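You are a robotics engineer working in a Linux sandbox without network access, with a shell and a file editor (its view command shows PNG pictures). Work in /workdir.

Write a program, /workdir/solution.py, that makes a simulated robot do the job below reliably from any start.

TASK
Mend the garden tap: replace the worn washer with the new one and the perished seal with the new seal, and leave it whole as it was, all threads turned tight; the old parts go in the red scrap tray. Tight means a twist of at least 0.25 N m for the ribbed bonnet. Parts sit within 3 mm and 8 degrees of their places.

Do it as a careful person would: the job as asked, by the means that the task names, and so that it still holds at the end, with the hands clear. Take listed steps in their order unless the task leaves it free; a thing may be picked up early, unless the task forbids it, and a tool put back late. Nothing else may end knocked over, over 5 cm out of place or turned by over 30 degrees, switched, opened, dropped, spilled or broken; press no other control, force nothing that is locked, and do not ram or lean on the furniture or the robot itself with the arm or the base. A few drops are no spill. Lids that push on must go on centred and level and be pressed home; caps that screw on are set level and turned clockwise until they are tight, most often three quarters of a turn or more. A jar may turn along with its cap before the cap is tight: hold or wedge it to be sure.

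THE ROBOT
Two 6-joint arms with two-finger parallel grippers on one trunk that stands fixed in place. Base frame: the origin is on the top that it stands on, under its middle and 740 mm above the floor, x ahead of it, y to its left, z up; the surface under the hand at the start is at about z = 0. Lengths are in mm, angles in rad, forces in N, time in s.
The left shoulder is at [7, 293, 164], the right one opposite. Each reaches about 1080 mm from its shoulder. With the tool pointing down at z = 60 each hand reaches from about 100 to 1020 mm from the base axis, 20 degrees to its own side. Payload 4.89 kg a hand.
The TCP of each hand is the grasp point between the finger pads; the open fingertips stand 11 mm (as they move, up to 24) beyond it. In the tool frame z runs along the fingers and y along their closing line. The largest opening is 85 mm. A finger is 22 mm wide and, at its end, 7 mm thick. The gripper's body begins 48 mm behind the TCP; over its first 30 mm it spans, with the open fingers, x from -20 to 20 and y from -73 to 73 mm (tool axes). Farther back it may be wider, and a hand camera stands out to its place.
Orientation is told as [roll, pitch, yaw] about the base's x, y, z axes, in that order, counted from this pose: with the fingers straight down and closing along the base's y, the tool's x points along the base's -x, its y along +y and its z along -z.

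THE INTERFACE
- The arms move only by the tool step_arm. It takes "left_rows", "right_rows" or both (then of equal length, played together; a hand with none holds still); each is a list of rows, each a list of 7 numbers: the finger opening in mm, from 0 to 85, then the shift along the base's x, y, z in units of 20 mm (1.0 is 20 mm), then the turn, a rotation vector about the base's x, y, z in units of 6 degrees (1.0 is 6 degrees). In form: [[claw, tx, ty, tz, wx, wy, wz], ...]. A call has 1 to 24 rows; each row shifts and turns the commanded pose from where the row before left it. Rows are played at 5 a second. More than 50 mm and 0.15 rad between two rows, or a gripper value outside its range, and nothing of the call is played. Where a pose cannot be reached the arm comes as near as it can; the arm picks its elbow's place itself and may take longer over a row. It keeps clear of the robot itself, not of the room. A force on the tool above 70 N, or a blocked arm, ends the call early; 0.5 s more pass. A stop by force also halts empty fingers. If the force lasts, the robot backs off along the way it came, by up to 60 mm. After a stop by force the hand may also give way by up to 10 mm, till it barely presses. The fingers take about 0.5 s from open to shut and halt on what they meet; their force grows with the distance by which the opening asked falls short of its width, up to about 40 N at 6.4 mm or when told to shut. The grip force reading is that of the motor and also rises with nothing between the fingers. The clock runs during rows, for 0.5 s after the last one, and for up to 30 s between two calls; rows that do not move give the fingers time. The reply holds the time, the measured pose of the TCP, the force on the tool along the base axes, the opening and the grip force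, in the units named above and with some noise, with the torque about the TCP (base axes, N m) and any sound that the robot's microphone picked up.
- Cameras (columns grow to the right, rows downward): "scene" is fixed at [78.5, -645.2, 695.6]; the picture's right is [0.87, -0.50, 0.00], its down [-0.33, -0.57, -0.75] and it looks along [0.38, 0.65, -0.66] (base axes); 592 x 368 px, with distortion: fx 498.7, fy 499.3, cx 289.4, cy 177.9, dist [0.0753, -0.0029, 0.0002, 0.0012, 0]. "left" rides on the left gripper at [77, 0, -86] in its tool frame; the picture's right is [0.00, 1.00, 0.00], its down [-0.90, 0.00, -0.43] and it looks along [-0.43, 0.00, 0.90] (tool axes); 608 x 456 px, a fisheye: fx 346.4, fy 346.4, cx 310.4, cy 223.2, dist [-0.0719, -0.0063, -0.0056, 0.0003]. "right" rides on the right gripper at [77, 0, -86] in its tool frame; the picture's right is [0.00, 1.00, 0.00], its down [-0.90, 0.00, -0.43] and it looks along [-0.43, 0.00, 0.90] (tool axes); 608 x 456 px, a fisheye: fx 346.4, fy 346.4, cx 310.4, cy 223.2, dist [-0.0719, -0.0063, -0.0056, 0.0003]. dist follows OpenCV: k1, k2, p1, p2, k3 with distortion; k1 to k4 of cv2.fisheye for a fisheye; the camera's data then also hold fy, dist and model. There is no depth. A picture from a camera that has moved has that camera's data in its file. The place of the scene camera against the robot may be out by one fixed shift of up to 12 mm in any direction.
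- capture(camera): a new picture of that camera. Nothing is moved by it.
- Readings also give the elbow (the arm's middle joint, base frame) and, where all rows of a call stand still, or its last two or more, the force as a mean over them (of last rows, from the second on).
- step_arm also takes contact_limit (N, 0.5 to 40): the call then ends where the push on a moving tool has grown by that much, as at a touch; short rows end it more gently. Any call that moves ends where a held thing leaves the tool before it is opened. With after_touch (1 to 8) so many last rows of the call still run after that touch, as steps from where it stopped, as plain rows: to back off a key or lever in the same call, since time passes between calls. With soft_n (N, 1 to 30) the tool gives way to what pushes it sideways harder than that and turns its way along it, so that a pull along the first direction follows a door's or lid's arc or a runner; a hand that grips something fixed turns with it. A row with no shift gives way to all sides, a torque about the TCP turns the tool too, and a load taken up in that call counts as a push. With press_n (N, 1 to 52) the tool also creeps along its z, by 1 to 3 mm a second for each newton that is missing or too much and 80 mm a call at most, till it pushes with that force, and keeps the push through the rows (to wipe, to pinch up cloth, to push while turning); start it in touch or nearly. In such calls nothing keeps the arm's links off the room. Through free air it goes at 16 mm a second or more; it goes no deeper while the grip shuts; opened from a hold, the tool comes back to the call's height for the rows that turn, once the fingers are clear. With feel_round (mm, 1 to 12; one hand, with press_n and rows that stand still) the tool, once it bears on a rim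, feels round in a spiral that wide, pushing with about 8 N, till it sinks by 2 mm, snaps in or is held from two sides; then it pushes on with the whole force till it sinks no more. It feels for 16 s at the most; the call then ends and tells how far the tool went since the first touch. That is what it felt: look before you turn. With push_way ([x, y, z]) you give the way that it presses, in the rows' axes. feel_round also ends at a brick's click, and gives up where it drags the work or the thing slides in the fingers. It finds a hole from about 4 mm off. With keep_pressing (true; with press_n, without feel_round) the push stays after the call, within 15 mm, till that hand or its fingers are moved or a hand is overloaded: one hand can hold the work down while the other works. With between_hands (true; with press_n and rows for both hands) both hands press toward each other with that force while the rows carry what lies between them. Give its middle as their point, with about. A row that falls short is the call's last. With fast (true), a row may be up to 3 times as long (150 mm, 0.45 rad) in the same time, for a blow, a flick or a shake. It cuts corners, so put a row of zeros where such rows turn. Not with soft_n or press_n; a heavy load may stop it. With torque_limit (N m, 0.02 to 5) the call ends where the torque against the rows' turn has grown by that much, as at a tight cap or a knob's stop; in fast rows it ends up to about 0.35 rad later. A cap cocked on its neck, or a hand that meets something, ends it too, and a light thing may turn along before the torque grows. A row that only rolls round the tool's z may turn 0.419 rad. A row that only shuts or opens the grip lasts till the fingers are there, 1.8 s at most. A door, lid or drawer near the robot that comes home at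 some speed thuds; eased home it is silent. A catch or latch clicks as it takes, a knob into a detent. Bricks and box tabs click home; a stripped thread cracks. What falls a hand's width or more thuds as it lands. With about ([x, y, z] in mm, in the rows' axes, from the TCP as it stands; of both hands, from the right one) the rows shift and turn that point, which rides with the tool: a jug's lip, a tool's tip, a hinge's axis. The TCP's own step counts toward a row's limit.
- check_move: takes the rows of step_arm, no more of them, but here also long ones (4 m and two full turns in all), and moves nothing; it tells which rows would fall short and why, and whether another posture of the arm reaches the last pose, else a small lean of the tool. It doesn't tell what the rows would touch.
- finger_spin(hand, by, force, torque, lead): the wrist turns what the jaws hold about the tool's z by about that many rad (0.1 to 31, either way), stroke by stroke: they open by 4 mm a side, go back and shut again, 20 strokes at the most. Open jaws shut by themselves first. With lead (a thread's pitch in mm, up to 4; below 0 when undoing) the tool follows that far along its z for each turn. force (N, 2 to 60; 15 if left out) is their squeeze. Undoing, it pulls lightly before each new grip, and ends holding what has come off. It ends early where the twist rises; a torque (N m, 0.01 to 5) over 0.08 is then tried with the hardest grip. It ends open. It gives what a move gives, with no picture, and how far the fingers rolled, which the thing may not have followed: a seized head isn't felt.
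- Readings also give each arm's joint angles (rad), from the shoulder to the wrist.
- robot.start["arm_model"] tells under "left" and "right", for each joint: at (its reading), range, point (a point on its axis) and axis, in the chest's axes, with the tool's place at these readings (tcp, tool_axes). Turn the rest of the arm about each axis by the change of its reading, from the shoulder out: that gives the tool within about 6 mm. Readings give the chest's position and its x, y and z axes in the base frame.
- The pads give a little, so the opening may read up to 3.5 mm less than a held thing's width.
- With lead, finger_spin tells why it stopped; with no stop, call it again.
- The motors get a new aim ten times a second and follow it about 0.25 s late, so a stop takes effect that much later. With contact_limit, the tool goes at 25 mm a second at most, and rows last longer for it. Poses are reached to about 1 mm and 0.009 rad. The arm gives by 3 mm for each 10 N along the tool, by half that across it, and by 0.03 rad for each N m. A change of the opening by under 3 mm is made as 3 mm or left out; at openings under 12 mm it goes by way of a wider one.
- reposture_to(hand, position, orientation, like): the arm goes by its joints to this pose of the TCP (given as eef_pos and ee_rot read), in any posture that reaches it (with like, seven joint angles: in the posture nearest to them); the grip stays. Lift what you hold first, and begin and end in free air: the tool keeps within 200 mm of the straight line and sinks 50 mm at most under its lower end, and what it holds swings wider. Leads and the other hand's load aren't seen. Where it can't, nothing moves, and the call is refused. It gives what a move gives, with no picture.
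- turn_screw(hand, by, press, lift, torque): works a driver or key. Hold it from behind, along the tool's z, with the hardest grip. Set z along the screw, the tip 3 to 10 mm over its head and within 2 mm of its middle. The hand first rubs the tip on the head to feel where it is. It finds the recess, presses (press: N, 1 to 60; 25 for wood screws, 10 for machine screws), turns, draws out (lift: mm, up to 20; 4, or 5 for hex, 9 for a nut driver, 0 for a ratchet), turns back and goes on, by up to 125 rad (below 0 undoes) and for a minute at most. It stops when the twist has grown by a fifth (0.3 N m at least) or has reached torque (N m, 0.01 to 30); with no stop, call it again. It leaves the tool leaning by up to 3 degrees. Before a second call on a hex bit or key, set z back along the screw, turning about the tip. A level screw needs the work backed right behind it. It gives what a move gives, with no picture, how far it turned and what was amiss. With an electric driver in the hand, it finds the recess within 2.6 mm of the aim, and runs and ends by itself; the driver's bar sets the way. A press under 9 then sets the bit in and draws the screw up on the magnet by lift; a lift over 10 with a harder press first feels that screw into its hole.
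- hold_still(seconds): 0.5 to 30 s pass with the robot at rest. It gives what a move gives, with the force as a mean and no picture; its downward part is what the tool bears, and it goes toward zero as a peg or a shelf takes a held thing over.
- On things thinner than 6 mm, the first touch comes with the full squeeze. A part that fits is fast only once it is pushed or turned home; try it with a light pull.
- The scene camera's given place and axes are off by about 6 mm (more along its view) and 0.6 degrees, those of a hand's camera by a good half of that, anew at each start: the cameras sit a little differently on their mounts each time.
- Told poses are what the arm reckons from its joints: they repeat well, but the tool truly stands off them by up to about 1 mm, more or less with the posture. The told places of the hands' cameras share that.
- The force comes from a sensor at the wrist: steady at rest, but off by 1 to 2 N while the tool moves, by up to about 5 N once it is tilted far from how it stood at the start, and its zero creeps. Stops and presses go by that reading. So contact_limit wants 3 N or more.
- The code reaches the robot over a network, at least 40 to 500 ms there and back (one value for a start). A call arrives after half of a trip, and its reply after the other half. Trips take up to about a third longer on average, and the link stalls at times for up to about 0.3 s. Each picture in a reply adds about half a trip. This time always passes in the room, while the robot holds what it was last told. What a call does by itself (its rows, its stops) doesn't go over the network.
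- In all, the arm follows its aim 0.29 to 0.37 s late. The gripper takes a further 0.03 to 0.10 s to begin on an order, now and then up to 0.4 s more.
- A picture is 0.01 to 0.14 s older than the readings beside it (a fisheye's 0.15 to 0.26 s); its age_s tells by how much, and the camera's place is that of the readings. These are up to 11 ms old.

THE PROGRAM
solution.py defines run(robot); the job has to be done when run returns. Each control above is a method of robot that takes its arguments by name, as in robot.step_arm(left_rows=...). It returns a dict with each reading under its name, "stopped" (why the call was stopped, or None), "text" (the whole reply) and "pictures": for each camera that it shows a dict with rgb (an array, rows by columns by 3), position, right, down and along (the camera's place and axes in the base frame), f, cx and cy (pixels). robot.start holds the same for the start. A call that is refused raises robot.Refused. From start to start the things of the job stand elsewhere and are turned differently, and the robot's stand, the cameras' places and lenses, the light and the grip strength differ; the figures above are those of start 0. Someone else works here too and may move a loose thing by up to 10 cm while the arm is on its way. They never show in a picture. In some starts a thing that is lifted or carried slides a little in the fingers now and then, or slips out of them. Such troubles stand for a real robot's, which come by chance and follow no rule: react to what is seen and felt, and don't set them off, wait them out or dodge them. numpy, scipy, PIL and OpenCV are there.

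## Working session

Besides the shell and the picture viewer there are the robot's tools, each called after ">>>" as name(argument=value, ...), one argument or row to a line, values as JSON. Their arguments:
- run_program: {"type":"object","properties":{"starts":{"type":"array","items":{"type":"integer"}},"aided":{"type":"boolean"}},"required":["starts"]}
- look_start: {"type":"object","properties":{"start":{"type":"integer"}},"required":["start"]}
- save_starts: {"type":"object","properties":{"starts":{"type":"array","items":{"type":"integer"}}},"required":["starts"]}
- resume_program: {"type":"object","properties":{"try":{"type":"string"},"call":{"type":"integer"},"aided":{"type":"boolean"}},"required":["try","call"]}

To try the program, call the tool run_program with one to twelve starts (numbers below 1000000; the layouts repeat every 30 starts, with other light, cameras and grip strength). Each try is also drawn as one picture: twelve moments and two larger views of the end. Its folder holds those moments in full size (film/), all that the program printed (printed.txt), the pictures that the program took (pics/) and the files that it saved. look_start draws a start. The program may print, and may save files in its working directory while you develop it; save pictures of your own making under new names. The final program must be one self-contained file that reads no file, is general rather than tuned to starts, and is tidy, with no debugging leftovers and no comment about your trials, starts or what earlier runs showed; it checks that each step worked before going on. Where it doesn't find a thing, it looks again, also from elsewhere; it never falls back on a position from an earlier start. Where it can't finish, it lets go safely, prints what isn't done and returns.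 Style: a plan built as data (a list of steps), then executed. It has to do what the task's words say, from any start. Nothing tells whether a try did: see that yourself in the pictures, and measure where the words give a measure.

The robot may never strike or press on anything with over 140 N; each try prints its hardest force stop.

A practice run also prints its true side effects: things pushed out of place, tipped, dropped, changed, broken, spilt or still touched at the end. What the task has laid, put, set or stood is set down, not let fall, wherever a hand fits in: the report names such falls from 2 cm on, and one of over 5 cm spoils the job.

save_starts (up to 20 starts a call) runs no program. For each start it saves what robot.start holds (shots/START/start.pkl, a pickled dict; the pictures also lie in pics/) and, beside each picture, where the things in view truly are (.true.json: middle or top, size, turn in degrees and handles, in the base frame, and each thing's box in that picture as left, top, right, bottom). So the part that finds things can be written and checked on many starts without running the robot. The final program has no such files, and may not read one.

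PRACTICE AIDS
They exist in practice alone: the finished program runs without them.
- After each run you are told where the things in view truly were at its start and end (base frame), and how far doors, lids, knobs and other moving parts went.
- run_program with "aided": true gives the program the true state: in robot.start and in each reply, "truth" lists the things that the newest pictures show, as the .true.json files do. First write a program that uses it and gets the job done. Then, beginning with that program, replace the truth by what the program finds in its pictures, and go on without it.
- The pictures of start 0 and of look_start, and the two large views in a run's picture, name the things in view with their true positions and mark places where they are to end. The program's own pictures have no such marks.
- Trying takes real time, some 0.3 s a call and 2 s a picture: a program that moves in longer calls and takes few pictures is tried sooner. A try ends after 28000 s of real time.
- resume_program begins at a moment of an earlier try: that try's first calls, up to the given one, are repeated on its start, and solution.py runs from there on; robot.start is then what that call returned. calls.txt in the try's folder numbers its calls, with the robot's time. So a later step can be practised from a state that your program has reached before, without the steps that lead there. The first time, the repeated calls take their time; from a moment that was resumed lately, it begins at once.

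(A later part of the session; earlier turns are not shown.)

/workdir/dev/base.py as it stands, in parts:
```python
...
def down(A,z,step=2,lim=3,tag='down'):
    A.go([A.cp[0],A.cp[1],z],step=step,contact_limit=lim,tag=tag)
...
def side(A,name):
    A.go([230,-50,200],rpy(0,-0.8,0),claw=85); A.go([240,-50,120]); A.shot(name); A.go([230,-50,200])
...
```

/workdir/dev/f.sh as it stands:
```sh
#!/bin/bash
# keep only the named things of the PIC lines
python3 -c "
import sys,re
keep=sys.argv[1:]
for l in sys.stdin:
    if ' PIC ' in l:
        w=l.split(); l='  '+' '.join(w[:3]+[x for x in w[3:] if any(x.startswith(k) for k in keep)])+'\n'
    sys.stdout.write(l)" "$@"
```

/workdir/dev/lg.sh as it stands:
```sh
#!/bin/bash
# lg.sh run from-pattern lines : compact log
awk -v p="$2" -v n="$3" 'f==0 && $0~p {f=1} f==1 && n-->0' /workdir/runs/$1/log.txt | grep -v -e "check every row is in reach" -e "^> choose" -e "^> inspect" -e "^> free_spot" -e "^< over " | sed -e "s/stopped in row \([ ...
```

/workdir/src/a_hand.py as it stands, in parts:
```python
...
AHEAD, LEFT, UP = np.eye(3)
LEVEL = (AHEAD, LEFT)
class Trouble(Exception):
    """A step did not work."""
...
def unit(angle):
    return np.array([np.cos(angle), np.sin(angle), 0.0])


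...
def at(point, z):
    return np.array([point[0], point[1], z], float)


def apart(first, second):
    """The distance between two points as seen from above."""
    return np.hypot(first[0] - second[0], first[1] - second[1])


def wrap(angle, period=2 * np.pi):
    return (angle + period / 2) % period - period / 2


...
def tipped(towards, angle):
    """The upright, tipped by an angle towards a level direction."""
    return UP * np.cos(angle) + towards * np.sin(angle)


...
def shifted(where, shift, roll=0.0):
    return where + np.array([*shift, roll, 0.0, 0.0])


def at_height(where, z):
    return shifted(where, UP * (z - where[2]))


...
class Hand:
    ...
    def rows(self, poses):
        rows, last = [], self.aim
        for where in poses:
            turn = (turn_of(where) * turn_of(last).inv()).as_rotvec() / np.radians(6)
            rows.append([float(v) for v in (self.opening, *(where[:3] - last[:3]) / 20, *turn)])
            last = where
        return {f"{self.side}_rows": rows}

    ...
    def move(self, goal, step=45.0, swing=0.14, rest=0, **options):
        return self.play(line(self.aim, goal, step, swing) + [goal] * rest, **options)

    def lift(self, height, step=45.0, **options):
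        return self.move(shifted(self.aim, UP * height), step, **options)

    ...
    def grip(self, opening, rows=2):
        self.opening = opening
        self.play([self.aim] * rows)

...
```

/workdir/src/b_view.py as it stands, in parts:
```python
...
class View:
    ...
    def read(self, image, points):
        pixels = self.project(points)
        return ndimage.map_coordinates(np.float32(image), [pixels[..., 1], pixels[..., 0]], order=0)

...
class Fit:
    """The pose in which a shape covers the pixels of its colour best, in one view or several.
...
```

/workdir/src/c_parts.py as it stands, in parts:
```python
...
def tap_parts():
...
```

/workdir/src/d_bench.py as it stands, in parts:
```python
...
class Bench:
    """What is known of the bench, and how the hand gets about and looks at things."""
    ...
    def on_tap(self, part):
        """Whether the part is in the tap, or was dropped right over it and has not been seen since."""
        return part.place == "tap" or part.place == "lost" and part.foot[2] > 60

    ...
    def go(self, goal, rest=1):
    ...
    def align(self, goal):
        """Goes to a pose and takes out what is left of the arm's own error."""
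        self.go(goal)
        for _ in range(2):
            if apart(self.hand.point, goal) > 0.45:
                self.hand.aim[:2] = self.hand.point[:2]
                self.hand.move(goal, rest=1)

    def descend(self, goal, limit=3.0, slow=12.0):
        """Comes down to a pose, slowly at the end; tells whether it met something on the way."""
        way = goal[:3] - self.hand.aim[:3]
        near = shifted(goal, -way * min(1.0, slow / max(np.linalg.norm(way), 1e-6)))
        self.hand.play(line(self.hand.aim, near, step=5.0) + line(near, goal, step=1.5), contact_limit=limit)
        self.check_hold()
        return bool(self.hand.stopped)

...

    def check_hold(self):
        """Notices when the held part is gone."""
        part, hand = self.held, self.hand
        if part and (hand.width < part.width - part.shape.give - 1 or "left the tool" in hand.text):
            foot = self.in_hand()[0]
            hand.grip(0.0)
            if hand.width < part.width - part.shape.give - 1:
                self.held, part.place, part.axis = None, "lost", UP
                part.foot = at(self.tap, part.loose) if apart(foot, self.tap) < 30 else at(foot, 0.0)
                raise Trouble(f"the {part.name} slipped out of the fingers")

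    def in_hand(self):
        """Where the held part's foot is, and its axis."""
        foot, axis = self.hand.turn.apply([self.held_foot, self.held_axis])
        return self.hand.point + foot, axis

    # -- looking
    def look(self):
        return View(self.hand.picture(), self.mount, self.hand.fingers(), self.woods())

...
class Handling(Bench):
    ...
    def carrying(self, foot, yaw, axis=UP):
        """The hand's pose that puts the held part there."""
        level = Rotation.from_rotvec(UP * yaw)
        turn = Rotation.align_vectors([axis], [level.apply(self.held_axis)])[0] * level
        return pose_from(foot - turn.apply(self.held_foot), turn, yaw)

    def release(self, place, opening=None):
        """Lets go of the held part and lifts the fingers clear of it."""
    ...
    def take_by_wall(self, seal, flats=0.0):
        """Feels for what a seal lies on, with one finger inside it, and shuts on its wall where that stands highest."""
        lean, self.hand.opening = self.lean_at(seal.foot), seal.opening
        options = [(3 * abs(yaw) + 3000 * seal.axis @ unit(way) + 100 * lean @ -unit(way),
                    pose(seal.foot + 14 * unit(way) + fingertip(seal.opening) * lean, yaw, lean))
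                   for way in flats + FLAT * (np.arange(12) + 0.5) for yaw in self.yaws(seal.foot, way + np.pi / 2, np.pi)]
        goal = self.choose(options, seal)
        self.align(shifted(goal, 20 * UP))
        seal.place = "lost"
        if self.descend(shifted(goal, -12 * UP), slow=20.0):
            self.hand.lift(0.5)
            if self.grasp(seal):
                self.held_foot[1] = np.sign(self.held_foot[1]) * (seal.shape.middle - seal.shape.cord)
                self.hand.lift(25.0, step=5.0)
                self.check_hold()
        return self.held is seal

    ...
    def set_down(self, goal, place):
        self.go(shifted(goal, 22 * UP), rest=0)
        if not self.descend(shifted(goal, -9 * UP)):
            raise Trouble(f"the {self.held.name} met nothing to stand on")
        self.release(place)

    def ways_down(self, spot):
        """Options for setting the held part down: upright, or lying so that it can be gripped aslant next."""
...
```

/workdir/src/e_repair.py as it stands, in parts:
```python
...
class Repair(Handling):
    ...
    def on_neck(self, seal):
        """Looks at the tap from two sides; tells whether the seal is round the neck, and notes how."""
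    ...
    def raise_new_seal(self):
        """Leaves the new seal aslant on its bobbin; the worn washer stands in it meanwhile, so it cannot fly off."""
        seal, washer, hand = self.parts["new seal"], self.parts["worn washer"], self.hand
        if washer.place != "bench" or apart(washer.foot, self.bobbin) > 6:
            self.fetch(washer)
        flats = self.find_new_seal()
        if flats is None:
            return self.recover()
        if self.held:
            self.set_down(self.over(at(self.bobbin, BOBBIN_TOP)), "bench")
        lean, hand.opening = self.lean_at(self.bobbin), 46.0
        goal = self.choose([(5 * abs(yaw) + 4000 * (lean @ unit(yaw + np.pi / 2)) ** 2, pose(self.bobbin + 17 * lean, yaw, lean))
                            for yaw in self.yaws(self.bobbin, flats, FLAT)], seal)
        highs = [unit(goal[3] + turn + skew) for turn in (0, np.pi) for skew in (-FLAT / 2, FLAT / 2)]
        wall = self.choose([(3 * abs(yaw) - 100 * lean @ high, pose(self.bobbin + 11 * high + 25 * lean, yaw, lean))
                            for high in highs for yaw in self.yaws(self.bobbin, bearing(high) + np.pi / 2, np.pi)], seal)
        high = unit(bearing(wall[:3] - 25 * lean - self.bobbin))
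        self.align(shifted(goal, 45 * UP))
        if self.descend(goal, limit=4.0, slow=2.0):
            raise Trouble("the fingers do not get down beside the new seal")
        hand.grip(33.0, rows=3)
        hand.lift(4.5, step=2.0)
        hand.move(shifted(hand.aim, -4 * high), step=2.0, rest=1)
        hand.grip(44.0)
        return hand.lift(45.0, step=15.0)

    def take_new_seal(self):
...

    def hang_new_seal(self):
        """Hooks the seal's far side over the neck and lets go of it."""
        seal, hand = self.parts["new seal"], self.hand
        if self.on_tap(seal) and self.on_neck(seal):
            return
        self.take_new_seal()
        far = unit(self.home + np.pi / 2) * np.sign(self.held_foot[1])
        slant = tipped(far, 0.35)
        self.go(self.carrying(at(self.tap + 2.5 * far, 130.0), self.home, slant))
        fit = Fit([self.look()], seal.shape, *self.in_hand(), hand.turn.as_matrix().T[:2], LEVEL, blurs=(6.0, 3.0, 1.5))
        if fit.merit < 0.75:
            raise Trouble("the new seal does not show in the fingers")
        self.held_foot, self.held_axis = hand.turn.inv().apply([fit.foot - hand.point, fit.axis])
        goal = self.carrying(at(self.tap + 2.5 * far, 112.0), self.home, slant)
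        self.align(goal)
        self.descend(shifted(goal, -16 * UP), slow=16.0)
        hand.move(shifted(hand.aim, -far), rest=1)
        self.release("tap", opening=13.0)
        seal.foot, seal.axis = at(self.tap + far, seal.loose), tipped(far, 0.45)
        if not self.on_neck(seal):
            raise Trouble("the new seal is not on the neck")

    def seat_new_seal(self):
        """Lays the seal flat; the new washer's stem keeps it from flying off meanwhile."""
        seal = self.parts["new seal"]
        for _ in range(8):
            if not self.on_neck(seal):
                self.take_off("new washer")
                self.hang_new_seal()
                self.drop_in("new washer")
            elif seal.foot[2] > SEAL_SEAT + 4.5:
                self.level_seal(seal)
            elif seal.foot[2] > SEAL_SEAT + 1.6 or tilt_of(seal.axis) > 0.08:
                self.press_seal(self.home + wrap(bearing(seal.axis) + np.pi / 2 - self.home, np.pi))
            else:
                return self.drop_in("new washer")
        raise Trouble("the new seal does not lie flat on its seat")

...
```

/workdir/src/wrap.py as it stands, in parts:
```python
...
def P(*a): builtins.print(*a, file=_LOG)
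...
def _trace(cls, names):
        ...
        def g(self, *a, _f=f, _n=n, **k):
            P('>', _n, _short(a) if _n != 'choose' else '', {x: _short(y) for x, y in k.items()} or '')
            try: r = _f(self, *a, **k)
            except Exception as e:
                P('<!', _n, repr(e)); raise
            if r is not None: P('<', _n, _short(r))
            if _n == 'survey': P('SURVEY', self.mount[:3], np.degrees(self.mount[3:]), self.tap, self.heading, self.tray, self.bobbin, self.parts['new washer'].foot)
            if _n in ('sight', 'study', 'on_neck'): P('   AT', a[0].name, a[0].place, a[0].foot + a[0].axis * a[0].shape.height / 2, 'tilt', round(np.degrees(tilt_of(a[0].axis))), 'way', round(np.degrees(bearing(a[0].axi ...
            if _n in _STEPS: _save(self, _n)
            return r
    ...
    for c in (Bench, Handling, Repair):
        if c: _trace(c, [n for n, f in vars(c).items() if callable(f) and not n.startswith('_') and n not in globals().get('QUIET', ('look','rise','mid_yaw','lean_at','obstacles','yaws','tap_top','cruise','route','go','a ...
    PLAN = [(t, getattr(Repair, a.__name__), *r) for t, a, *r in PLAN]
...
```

View /workdir/v/a.png

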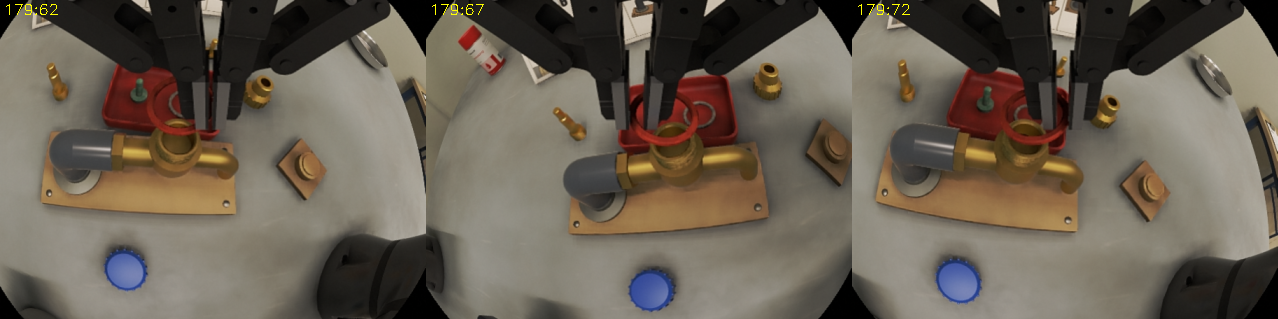

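```bash
cd /workdir && dev/lg.sh 056_start167 '< take_by_wall True' 100 170 | dev/f.sh newseal newwash | grep -v -e '^> study' -e '^< study' -e '^> search' -e '^< search' -e 'w 70\.' -e 'w 69\.' | cut -c1-150
```

```text
< take_by_wall True
  #198 step10 t314 [216.6,-41.8,154.1] [0.213,-0.014,-0.009] F [0.7,-0.2,0.4] Tz 0.04 w 8.4  
  #199 PIC 26 newwash[94,-210,16] newseal[217,-52,129]/14
  #200 step3 t316 [218.0,-45.8,138.0] [0.352,0.059,0.037] F [0.2,-0.6,0.1] Tz 0.02 w 8.4  
  #201 step12 t318 [218.3,-45.6,130.0] [0.352,0.059,0.037] F [1.2,-0.2,0.2] Tz 0.06 w 8.4 {cl: 3.0} ['TOUCH 8l']
  #202 step2 t319 [218.1,-45.2,130.3] [0.351,0.058,0.036] F [2.2,-2.9,0.2] Tz 0.02 w 8.4  
> release ['tap'] {'opening': 13.0}
  #203 step2 t320 [218.0,-45.3,130.1] [0.351,0.066,0.037] F [0.2,-0.4,-0.1] Tz 0.03 w 13.3  
  #204 step2 t322 [217.8,-45.6,150.1] [0.351,0.066,0.035] F [0.2,-1.0,-0.4] Tz 0.03 w 13.3  
> on_neck ['new seal'] 
  #205 step1 t322 [218.0,-45.7,156.6] [0.351,0.066,0.035] F [0.6,0.1,0.0] Tz 0.04 w 13.3  
  #206 step4 t324 [217.3,-48.5,165.2] [~,0.002] F [0.9,0.0,0.3] Tz -0.01 w 46.4  
  #207 PIC 27 newwash[94,-210,16] newseal[217,-51,98]/28
  #208 step6 t326 [216.6,-49.5,165.1] [~,-1.569] F [0.6,0.6,-0.3] Tz 0.0 w 46.4  
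  #209 PIC 28 newwash[94,-210,16] newseal[217,-51,98]/28
< on_neck True
   AT new seal tap [216.28 -49.96  99.94] tilt 28 way -139 [sc 1.00 al 1.00 seen 0.86 ov 0.83]
STATE after hang_new_seal call 209
> drop_in ['new washer'] 
> fetch ['new washer'] 
> pick_up ['new washer'] 
< choose [93.76,-206.6,44.29,1.31,-0.14,0.02]
  #211 step24 t332 [92.7,-206.9,105.8] [-0.016,0.143,1.304] F [0.8,0.2,1.0] Tz -0.03 w 24.3  
> sight ['new washer'] 
  #212 PIC 29 newwash[94,-210,16] newseal[217,-51,98]/28
< sight True
   AT new washer bench [  93.56 -208.94   16.5 ] tilt 0 way 0 [sc 1.00 al 1.00 seen 1.00 ov 0.91]
  #213 step2 t333 [93.9,-205.9,69.1] [-0.016,0.143,1.304] F [0.6,0.6,-0.4] Tz -0.01 w 24.3  
  #214 step8 t336 [93.6,-206.3,44.6] [-0.016,0.143,1.304] F [0.5,0.0,0.5] Tz -0.02 w 24.3 {cl: 4.0} 
> grasp ['new washer'] 
  #215 step2 t337 [93.6,-206.3,44.6] [-0.016,0.143,1.312] F [0.2,0.6,0.2] Tz -0.01 w 8.0  
< grasp True
< pick_up True
> offer [0.0,88.0,2.5] 
  #216 step15 t341 [220.0,-49.3,158.8] [0.005,0.143,0.003] F [0.4,0.3,-0.1] Tz 0.01 w 8.0  
  #217 step13 t342 [220.3,-49.5,144.3] [0.005,0.14,0.003] F [1.8,0.5,-0.3] Tz 0.03 w 8.0 {cl: 4.0} ['TOUCH 6l']
  #218 step2 t344 [221.0,-48.6,149.5] [-0.007,0.143,-0.007] F [0.4,0.4,0.0] Tz 0.01 w 8.0  
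  #219 step2 t345 [221.7,-49.6,149.5] [0.0,0.148,0.003] F [0.2,1.1,-0.6] Tz 0.02 w 8.0  
  #220 step2 t346 [221.0,-48.5,149.3] [0.0,0.148,0.003] F [0.1,0.7,-0.4] Tz 0.01 w 8.0  
  #221 step11 t347 [221.1,-48.9,143.6] [-0.002,0.147,0.003] F [0.7,0.2,-0.2] Tz 0.02 w 8.0 {cl: 4.0} ['TOUCH 4l']
  #222 step2 t348 [218.6,-49.4,148.8] [0.0,0.146,-0.005] F [1.1,0.2,-0.5] Tz 0.0 w 8.0  
  #223 step12 t349 [218.5,-49.0,145.6] [0.0,0.146,-0.005] F [0.5,0.9,0.7] Tz 0.01 w 8.0 {cl: 4.0} ['TOUCH 3l']
  #224 step2 t350 [219.7,-47.9,150.8] [-0.002,0.134,0.004] F [0.5,0.4,-0.2] Tz -0.01 w 8.0  
  #225 step12 t352 [219.9,-48.0,144.9] [-0.004,0.134,0.004] F [1.0,0.1,0.0] Tz -0.02 w 8.0 {cl: 4.0} ['TOUCH 3l']
  #226 step2 t353 [219.1,-50.2,150.2] [0.006,0.15,-0.004] F [0.8,0.4,0.2] Tz 0.01 w 8.0  
  #227 step2 t354 [220.2,-50.2,150.2] [0.001,0.147,0.002] F [0.1,0.7,0.2] Tz 0.0 w 8.0  
  #228 step11 t355 [220.5,-50.1,144.2] [0.001,0.145,0.002] F [1.5,0.5,0.3] Tz 0.01 w 8.0 {cl: 4.0} ['TOUCH 4l']
<! offer Trouble('the new washer does not go into its place')
<! drop_in Trouble('the new washer does not go into its place')
> recover [] 
  #229 step1 t356 [220.4,-50.3,178.7] [0.001,0.147,0.002] F [0.2,0.9,-0.5] Tz 0.02 w 8.0  
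> put_aside [] 
< choose [322.22,-158.72,44.6,0.52,-0.07,0.12]
  #231 step5 t358 [322.1,-159.0,179.2] [0.0,0.145,0.524] F [0.2,0.0,0.1] Tz -0.01 w 8.0  
  #232 PIC 30 newwash[319,-161,152]/3 newseal[217,-51,98]/28
> set_down [[322.22,-158.72,44.6,0.52,-0.07,0.12],'bench'] 
  #233 step3 t359 [321.9,-159.1,67.0] [0.0,0.143,0.524] F [0.5,0.9,-0.1] Tz 0.02 w 8.0  
  #234 step13 t362 [321.7,-159.3,44.0] [0.0,0.145,0.522] F [0.4,1.0,1.1] Tz 0.02 w 8.0 {cl: 3.0} ['TOUCH 9l']
> release ['bench'] 
  #235 step2 t363 [321.7,-159.3,44.0] [0.0,0.145,0.522] F [0.5,0.8,0.8] Tz 0.02 w 24.3  
  #236 step3 t364 [321.7,-159.4,65.0] [0.0,0.143,0.522] F [0.3,0.9,-0.9] Tz -0.01 w 24.3  
> drop_in ['new washer'] 
> fetch ['new washer'] 
> pick_up ['new washer'] 
< choose [319.4,-160.62,44.5,0.79,0.0,0.0]
  #238 step4 t366 [319.7,-160.0,105.1] [~,0.789] F [-0.2,0.2,-0.1] Tz -0.02 w 24.3  
> sight ['new washer'] 
  #239 PIC 31 newwash[318,-162,16] newseal[217,-51,98]/28
< sight True
   AT new washer bench [ 317.81 -161.04   16.5 ] tilt 0 way 0 [sc 1.00 al 1.00 seen 1.00 ov 0.92]
  #240 step2 t367 [317.2,-160.5,69.4] [~,0.787] F [0.6,0.7,-0.1] Tz 0.0 w 24.3  
  #241 step2 t368 [317.9,-161.5,69.2] [~,0.787] F [0.9,0.8,0.4] Tz -0.02 w 24.3  
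  #242 step2 t369 [318.5,-160.6,69.3] [~,0.787] F [0.1,0.0,0.7] Tz -0.02 w 24.3  
  #243 step8 t372 [318.1,-161.2,44.3] [~,0.787] F [-0.1,1.0,0.7] Tz -0.01 w 24.3 {cl: 4.0} 
> grasp ['new washer'] 
  #244 step2 t373 [318.1,-161.2,44.3] [~,0.779] F [0.7,0.3,0.5] Tz -0.01 w 7.6  
< grasp True
< pick_up True
> offer [0.0,88.0,2.5] 
  #245 step11 t376 [217.8,-48.9,158.4] [~,-0.004] F [0.0,0.2,-0.8] Tz -0.01 w 7.6  
  #246 step2 t377 [217.9,-49.1,158.5] [~,-0.004] F [0.0,0.1,-0.6] Tz -0.01 w 7.6  
  #247 step2 t378 [217.1,-49.7,158.3] [~,-0.004] F [0.4,0.0,-0.7] Tz 0.0 w 7.6  
  #248 step13 t381 [217.6,-49.7,132.3] [~,-0.004] F [1.1,0.8,0.5] Tz 0.0 w 7.6 {cl: 4.0} ['TOUCH 11']
> release ['tap'] 
  #249 step2 t382 [217.6,-49.8,132.3] [~,-0.004] F [1.0,0.2,-0.2] Tz 0.01 w 23.6  
  #250 step3 t383 [217.4,-49.6,153.0] [~,-0.004] F [0.7,0.4,-0.1] Tz -0.02 w 23.6  
STATE after drop_in call 250
> seat_new_seal [] 
> on_neck ['new seal'] 
  #251 step1 t384 [217.1,-49.7,169.1] [~,-0.004] F [-0.2,0.5,0.0] Tz -0.01 w 23.6  
  #252 step2 t385 [216.4,-49.0,164.9] [~,0.005] F [1.1,0.8,0.6] Tz 0.0 w 46.4  
  #253 PIC 32 newwash[217,-50,104] newseal[217,-50,98]/26
  #254 step8 t388 [217.3,-48.6,165.1] [~,-1.568] F [0.2,0.7,1.3] Tz -0.01 w 46.4  
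  #255 PIC 33 newwash[217,-50,104] newseal[217,-50,98]/26
```

```bash
cd /workdir && for s in 153 178 171; do echo == $s; grep -B9 -A3 -m1 '<! .*slipped' runs/056_start$s/log.txt | dev/f.sh bonnet | cut -c1-250; grep -A40 -m1 '<! .*slipped' runs/056_start$s/log.txt | dev/f.sh bonnet | grep -e AT -e PIC -e '^>' | cut -c1-150 | head -12; done
```

```text
== 153
  #261 step2 t428 [118.8, -68.1, 72.5] [0.004, 0.004, 0.257] F [-0.4, 0.4, 0.0] Tz 0.01 w 56.4  
  #262 step12 t431 [118.9, -67.8, 25.3] [0.004, 0.004, 0.257] F [-0.3, 0.5, -0.5] Tz 0.0 w 56.4 {'contact_limit': 4.0} 
> grasp ['bonnet'] 
  #263 step2 t432 [119.0, -67.9, 25.3] [0.004, 0.004, 0.265] F [-0.5, 0.4, -0.1] Tz 0.0 w 38.4  
< grasp True
< pick_up True
> offer [3.3, 99.9, 3.0] 
  #264 step24 t436 [165.7, -82.6, 206.0] [0.003, 0.003, 1.705] F [-0.9, 0.8, -0.4] Tz 0.0 w 0.0  ['heard: thud', 'stopped in row 16 (right hand): the held thing left the tool; the commanded pose is now the measured one']
  #265 step2 t437 [165.6, -82.6, 206.1] [0.002, 0.004, 1.702] F [-0.8, 0.1, -0.6] Tz -0.02 w 0.0  
<! offer Trouble('the bonnet slipped out of the fingers')
<! screw_on_bonnet Trouble('the bonnet slipped out of the fingers')
> recover [] 
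> screw_on_bonnet [] 
> recover [] 
> screw_on_bonnet [] 
> stroke [] 
> fetch ['bonnet'] 
> search ['bonnet'] 
> study ['bonnet', [165.62, -82.59, 0.0]] 
  #269 PIC 36 bonnet[139,-13,20]/90
  #272 PIC 37 bonnet[139,-13,20]/90
  #275 PIC 38 bonnet[139,-13,20]/90
   AT bonnet lost [165.62 -82.59  18.5 ] tilt 0 way 0 [sc 1.00 al 1.00 seen 0.98 ov 0.94]
  #279 PIC 39 bonnet[139,-13,20]/90
> study ['bonnet', [141.17, -13.44, 0.0]] 
== 178
  #249 step2 t459 [368.2, -14.6, 72.3] [-0.003, 0.004, -0.525] F [0.7, 0.6, -0.1] Tz 0.02 w 56.3  
  #250 step12 t462 [368.3, -14.9, 24.2] [-0.003, 0.004, -0.525] F [0.6, 0.6, 0.3] Tz 0.03 w 56.3 {'contact_limit': 4.0} 
> grasp ['bonnet'] 
  #251 step2 t464 [368.2, -14.9, 24.3] [-0.005, 0.004, -0.525] F [0.4, 0.5, 0.4] Tz 0.01 w 38.0  
< grasp True
< pick_up True
> offer [3.31, 99.9, 3.0] 
  #252 step24 t467 [335.5, -26.3, 205.5] [0.0, -0.005, 0.731] F [1.2, 0.3, -0.6] Tz 0.01 w 0.0  ['heard: thud', 'stopped in row 15 (right hand): the held thing left the tool; the commanded pose is now the measured one']
  #253 step2 t469 [335.5, -26.3, 205.3] [0.0, -0.003, 0.729] F [1.4, 0.5, -0.7] Tz 0.02 w 0.0  
<! offer Trouble('the bonnet slipped out of the fingers')
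<! screw_on_bonnet Trouble('the bonnet slipped out of the fingers')
> recover [] 
> screw_on_bonnet [] 
> recover [] 
> screw_on_bonnet [] 
> stroke [] 
> fetch ['bonnet'] 
> search ['bonnet'] 
> study ['bonnet', [335.64, -26.18, 0.0]] 
  #257 PIC 34 bonnet[330,-17,19]
  #260 PIC 35 bonnet[330,-17,19]
  #263 PIC 36 bonnet[330,-17,19]
   AT bonnet bench [329.92 -16.89  18.5 ] tilt 0 way 0 [sc 0.98 al 0.99 seen 0.98 ov 0.90]
> pick_up ['bonnet'] 
> choose  
== 171
  #70 step1 t144 [217.9, 50.2, 122.7] [0.0, 0.004, -2.745] F [-0.2, -0.2, -0.7] Tz -0.02 w 50.3  
  #71 step14 t148 [218.9, 50.1, 122.0] [0.0, -0.002, -1.662] F [0.7, 0.1, -0.5] Tz 0.0 w 50.3  
  #72 step1 t151 [218.1, 50.3, 122.1] [-0.002, -0.002, -1.66] F [-2.8, -0.5, -0.1] Tz -0.03 w 38.4  
  #73 step1 t152 [218.1, 50.3, 122.1] [-0.004, -0.002, -1.66] F [-2.6, 0.0, -2.7] Tz -0.02 w 38.4  
  #74 step16 t156 [218.4, 49.9, 124.4] [0.002, 0.0, -2.744] F [0.5, -0.1, -2.3] Tz -0.02 w 38.4  
  #75 step3 t158 [218.7, 50.0, 128.9] [0.002, 0.0, -2.744] F [1.4, -0.4, -2.4] Tz -0.01 w 38.4  
> draw_out [] 
  #76 step15 t160 [218.4, 50.3, 147.4] [0.002, 0.0, -2.744] F [0.9, 1.5, -2.9] Tz -0.02 w 25.5  ['stopped in row 6 (right hand): the held thing left the tool; the commanded pose is now the measured one']
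  #77 step2 t162 [218.4, 50.3, 147.4] [0.002, 0.0, -2.744] F [-0.2, 0.3, -1.1] Tz -0.01 w 25.5  
<! draw_out Trouble('the bonnet slipped out of the fingers')
<! unscrew_bonnet Trouble('the bonnet slipped out of the fingers')
> recover [] 
  #78 step2 t163 [218.1, 49.9, 203.0] [0.002, 0.0, -2.744] F [0.6, -0.2, -2.3] Tz 0.0 w 25.5  
> recover [] 
> unscrew_bonnet [] 
> take_off ['bonnet'] 
> fetch ['bonnet'] 
> grasp_in_tap ['bonnet', -1.57] 
> grasp ['bonnet'] 
> draw_out [] 
> put_aside [] 
> choose  
> recover [] 
> unscrew_bonnet [] 
> take_off ['bonnet'] 
```

```bash
cd /workdir && dev/lg.sh 056_start171 '#78 step2' 42 170 | dev/f.sh bonnet spindle; dev/lg.sh 056_start153 '#279 PIC' 110 170 | dev/f.sh bonnet | grep -e AT -e '<!' -e '^> [tpo]' -e thud -e choose; grep -B12 -A30 -m1 '<! .*slipped' runs/056_start170/log.txt | dev/f.sh newseal | cut -c1-200 | grep -v -e 'w 70' -e 'w 69' -e check
```

```text
  #78 step2 t163 [218.1,49.9,203.0] [~,-2.744] F [0.6,-0.2,-2.3] Tz 0.0 w 25.5  
> unscrew_bonnet [] 
> take_off ['bonnet'] 
> fetch ['bonnet'] 
> grasp_in_tap ['bonnet',-1.57] 
  #79 step16 t168 [218.2,50.2,187.0] [~,-1.572] F [0.2,-0.3,-0.4] Tz 0.0 w 55.8  
  #80 step15 t172 [218.4,50.2,123.5] [~,-1.572] F [-0.1,0.3,-0.4] Tz 0.02 w 55.8 {cl: 5.0} 
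> grasp ['bonnet'] 
  #81 step2 t174 [218.1,50.2,123.7] [~,-1.573] F [1.1,-0.3,-0.6] Tz -0.02 w 38.1  
< grasp True
< grasp_in_tap True
> draw_out [] 
  #82 step16 t178 [218.7,50.4,184.9] [~,-1.573] F [0.2,-0.9,-2.2] Tz -0.01 w 38.1  
> put_aside [] 
< choose [311.93,100.04,23.8,-0.52,0.0,0.0]
  #84 step10 t182 [311.6,99.5,204.7] [~,-0.518] F [0.0,0.2,-0.8] Tz 0.0 w 0.0  ['heard: thud','stopped in row 10 (right hand): the held thing left the tool; the commanded
  #85 step2 t184 [311.6,99.4,204.8] [~,-0.52] F [0.0,0.6,-1.0] Tz 0.01 w 0.0  
<! put_aside Trouble('the bonnet slipped out of the fingers')
<! take_off Trouble('the bonnet slipped out of the fingers')
<! unscrew_bonnet Trouble('the bonnet slipped out of the fingers')
> recover [] 
> unscrew_bonnet [] 
> take_off ['bonnet'] 
> search ['bonnet'] 
> study ['bonnet',[311.61,99.5,0.0]] 
  #87 step5 t186 [311.6,99.5,203.0] [~,-1.047] F [0.7,0.0,-0.5] Tz 0.0 w 70.0  
  #88 PIC 12 spindle[218,50,125] bonnet[301,114,19]
  #90 step7 t190 [311.5,99.5,203.0] [~,1.051] F [-0.2,-0.5,-1.4] Tz 0.0 w 70.0  
  #91 PIC 13 spindle[218,50,125] bonnet[301,114,19]
  #93 step7 t194 [311.4,99.6,202.7] [~,3.138] F [0.2,0.3,-0.9] Tz 0.01 w 70.0  
  #94 PIC 14 spindle[218,50,125] bonnet[301,114,19]
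< study ['View','View','View']
   AT bonnet bench [301.42 114.02  18.5 ] tilt 0 way 0 [sc 0.98 al 1.00 seen 0.96 ov 0.90]
< search ['View','View','View']
STATE after take_off call 94
STATE after unscrew_bonnet call 94
> take_off ['spindle'] 
   AT bonnet bench [138.63 -13.24  18.3 ] tilt 90 way 143 [sc 0.98 al 1.00 seen 1.00 ov 0.90]
> turn_up ['bonnet'] 
< choose [140.64,-14.73,36.1,-0.64,0.0,0.0]
> put_aside [] 
< choose [120.0,-119.41,36.1,-1.57,-0.0,0.0]
  #299 step12 t483 [120.0,-119.1,205.4] [~,-1.571] F [-0.3,0.1,-0.1] Tz -0.03 w 0.0  ['heard: thud','stopped in row 12 (right hand): the held thing left the tool; the com
<! put_aside Trouble('the bonnet slipped out of the fingers')
<! turn_up Trouble('the bonnet slipped out of the fingers')
<! fetch Trouble('the bonnet slipped out of the fingers')
<! screw_on_bonnet Trouble('the bonnet slipped out of the fingers')
   AT bonnet lost [ 120.   -135.71   18.5 ] tilt 0 way 0 [sc 0.98 al 1.00 seen 1.00 ov 0.90]
   AT bonnet bench [121.57 -70.24  18.5 ] tilt 180 way 0 [sc 0.97 al 1.00 seen 0.97 ov 0.87]
> turn_up ['bonnet'] 
< choose [121.57,-62.0,33.44,-1.57,-0.7,0.0]
> put_aside [] 
< choose [308.0,40.7,26.54,1.57,-0.87,0.0]
  #187 step11 t296 [216.9, -266.2, 68.8] [-0.065, -0.021, -1.15] F [-0.7, -0.3, 0.9] Tz 0.02 w 18.4  
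  #188 step2 t298 [216.9, -266.3, 68.9] [-0.065, -0.021, -1.15] F [-0.5, -0.1, 1.1] Tz 0.01 w 18.4  
  #189 step2 t299 [215.5, -267.1, 68.7] [-0.065, -0.021, -1.15] F [-0.4, -0.3, 0.5] Tz 0.02 w 18.4  
  #190 step17 t302 [215.7, -267.0, 46.9] [-0.065, -0.021, -1.15] F [-0.6, -0.1, 1.8] Tz 0.03 w 18.4 {'contact_limit': 3.0} ['stopped in row 13 (right hand): the force on the tool changed by as much as
  #191 step1 t303 [215.7, -267.0, 46.9] [-0.065, -0.021, -1.15] F [-0.6, 0.0, 1.7] Tz 0.03 w 18.4  
> grasp ['new seal'] 
  #192 step2 t304 [215.8, -267.0, 47.1] [-0.07, -0.028, -1.15] F [-0.7, -0.5, 1.6] Tz 0.02 w 8.3  
< grasp True
  #193 step6 t306 [216.1, -266.6, 72.3] [-0.072, -0.028, -1.15] F [-0.3, -0.5, 0.4] Tz 0.01 w 8.3  
< take_by_wall True
  #194 step13 t309 [268.3, -55.2, 154.9] [-0.273, -0.033, 0.021] F [-1.0, -1.3, 1.7] Tz 0.06 w 0.0  ['heard: thud', 'stopped in row 13 (right hand): the held thing left the tool; the commanded pose is
  #195 step2 t310 [268.3, -55.3, 154.9] [-0.271, -0.033, 0.019] F [-1.2, -1.0, 1.9] Tz 0.05 w 0.0  
<! hang_new_seal Trouble('the new seal slipped out of the fingers')
> recover [] 
  #196 step1 t311 [268.5, -55.2, 155.9] [-0.271, -0.033, 0.019] F [-0.7, -0.9, 1.1] Tz 0.03 w 0.0  
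> hang_new_seal [] 
> on_neck ['new seal'] 
  #197 step1 t312 [268.5, -55.3, 155.9] [-0.271, -0.033, 0.019] F [-1.1, -0.6, 1.0] Tz 0.05 w 0.0  
  #198 step3 t313 [268.1, -49.6, 165.8] [0.0, 0.0, 0.005] F [-0.3, -0.1, 0.3] Tz -0.02 w 46.1  
  #199 PIC 26 newseal[230,57,12]/17
  #200 step6 t315 [268.2, -49.7, 164.3] [-0.002, -0.002, -1.573] F [-0.4, -0.2, 0.5] Tz 0.01 w 46.1  
  #201 PIC 27 newseal[230,57,12]/17
< on_neck False
   AT new seal lost [268.28 -49.93  98.  ] tilt 0 way 0 [sc 0.00 al 1.00 seen 0.65 ov 0.00]
> take_new_seal [] 
> find_new_seal [] 
> search ['new seal'] 
> study ['new seal', [268.28, -49.93, 98.0]] 
  #204 PIC 28 newseal[230,57,12]/17
  #207 PIC 29 newseal[230,57,12]/17
  #210 PIC 30 newseal[230,57,12]/17
< study []
   AT new seal lost [268.28 -49.93  98.  ] tilt 0 way 0 [sc 0.00 al 1.00 seen 0.65 ov 0.00]
  #213 step16 t334 [267.9, -49.2, 329.9] [0.0, -0.001, 0.005] F [-1.0, -0.4, 0.8] Tz -0.01 w 85.2  
  #214 PIC 31 newseal[230,57,12]/17
```

```bash
cd /workdir && python - <<'E'
p='src/d_bench.py'; s=open(p).read()
old=s[s.index("    def check_hold(self):"):s.index("    def in_hand(self):")]
new='''    def check_hold(self):
        """Notices when the held part has slipped; if the jaws have caught it anew, it is set down."""
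        part, hand = self.held, self.hand
        least = part.width - part.shape.give - 1 if part else 0.0
        if part and (hand.width < least or "left the tool" in hand.text):
            foot = self.in_hand()[0]
            hand.grip(0.0)
            if hand.width < least:
                self.held, part.place, part.axis = None, "lost", UP
                part.foot = at(self.tap, part.loose) if apart(foot, self.tap) < 30 else at(foot, 0.0)
                if hand.width > 2.5:
                    self.descend(at_height(hand.aim, 20.0))
                hand.grip(part.opening)
                raise Trouble(f"the {part.name} slipped out of the fingers")

'''
s=s.replace(old,new)
s=s.replace("""            raise Trouble(f"the {self.held.name} met nothing to stand on")
        self.release(place)""","""            raise Trouble(f"the {self.held.name} met nothing to stand on")
        if isinstance(self.held.shape, Ring):
            self.hand.lift(1.5)
        self.release(place)""")
s=s.replace("3000 * seal.axis @ unit(way) + 100 * lean @ -unit(way),","3000 * seal.axis @ unit(way) + 1000 * (lean @ unit(way)) ** 2,")
open(p,'w').write(s)
p='src/e_repair.py'; s=open(p).read()
s=s.replace("3 * abs(yaw) - 100 * lean @ high,","3 * abs(yaw) - 5000 * lean @ high,")
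old=s[s.index("    def hang_new_seal(self):"):s.index("    def seat_new_seal(self):")]
new='''    def hooking(self, yaw, height):
        """The pose that holds a seal over the neck, its far side low, and the direction of that side."""
        far = unit(yaw + np.pi / 2) * np.sign(self.held_foot[1])
        return self.carrying(at(self.tap + 2.5 * far, height), yaw, tipped(far, 0.35)), far

    def gauge_held_seal(self):
        """Notes how the seal sits in the fingers, turning until nothing red lies behind it."""
        best, hand = 0.75, self.hand
        for yaw in (self.home, self.across, self.home + np.pi / 2):
            self.go(self.hooking(yaw, 130.0)[0])
            fit = Fit([self.look()], self.held.shape, *self.in_hand(), hand.turn.as_matrix().T[:2], LEVEL, blurs=(6.0, 3.0, 1.5))
            if fit.merit > best:
                best, (self.held_foot, self.held_axis) = fit.merit, hand.turn.inv().apply([fit.foot - hand.point, fit.axis])
            if best > 0.9:
                break

    def hang_new_seal(self):
        """Hooks the seal's far side over the neck and lets go of it."""
        seal, hand = self.parts["new seal"], self.hand
        if self.on_tap(seal) and self.on_neck(seal):
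            return
        self.take_new_seal()
        self.gauge_held_seal()
        goal, far = self.hooking(self.home, 112.0)
        self.align(goal)
        self.descend(shifted(goal, -16 * UP), slow=16.0)
        hand.move(shifted(hand.aim, -far), rest=1)
        self.release("tap", opening=13.0)
        seal.foot, seal.axis = at(self.tap + far, seal.loose), tipped(far, 0.45)
        if not self.on_neck(seal):
            raise Trouble("the new seal is not on the neck")

'''
s=s.replace(old,new)
open(p,'w').write(s)
p='src/wrap.py'; s=open(p).read()
s=s.replace("'ways_down','balks'","'ways_down','balks','hooking'")
s=s.replace("            if _n in _STEPS:","            if _n == 'gauge_held_seal': P('   HELD', self.in_hand(), Fit.last)\n            if _n in _STEPS:")
open(p,'w').write(s)
open('src/x2.py','w').write('''
import os, random
_run0 = run
class Dropper:
    def __init__(s, r):
        s.r = r; s.start = r.start; s.Refused = r.Refused; s.job = None; s.left = None; s.part = None; s.count = 0
        s.rnd = random.Random(int(os.getcwd().split('start')[-1]))
        names = list(tap_parts()); s.rnd.shuffle(names); s.todo = {n: s.rnd.choice([1, 1, 2] if 'seal' not in n and n != 'new washer' else [1]) for n in names[:4]}
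    def __getattr__(s, name):
        if name != 'step_arm': return getattr(s.r, name)
        def call(**k):
            job = s.job; rows = k.get('right_rows')
            if not job or not rows: return s.r.step_arm(**k)
            if job.held is not s.part:
                s.part = job.held; s.left = None
                if s.part and s.part.name in s.todo:
                    s.todo[s.part.name] -= 1
                    if s.todo[s.part.name] == 0: s.left = s.rnd.randint(2, 14); s.z0 = job.hand.aim[2]; s.up = False
            if s.left is not None and 'contact_limit' not in k:
                z = job.hand.aim[2]
                for i, r in enumerate(rows):
                    z += 20 * r[3]; s.up = s.up or z > s.z0 + 17
                    s.left -= s.up
                    if s.left <= 0:
                        cut = [list(q) for q in rows[:i + 3]] + [[0] * 7] * 2
                        cut = cut[:i] + [[s.part.opening] + q[1:] for q in cut[i:]]
                        d = dict(s.r.step_arm(right_rows=cut[-24:] if len(cut) <= 24 else cut[:24])); s.left = None
                        P('DROP', s.part.name, d['right_eef_pos'])
                        d['stopped'] = 'left'; d['text'] += ' the held thing left the tool'
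                        return d
            return s.r.step_arm(**k)
        return call
_init0 = Bench.__init__
def _init1(self, robot): _init0(self, robot); robot.job = self
Bench.__init__ = _init1
def dev_run(robot): _run0(Dropper(robot))
''')
E
./mk.sh x2.py
```

```text
(no output)
```

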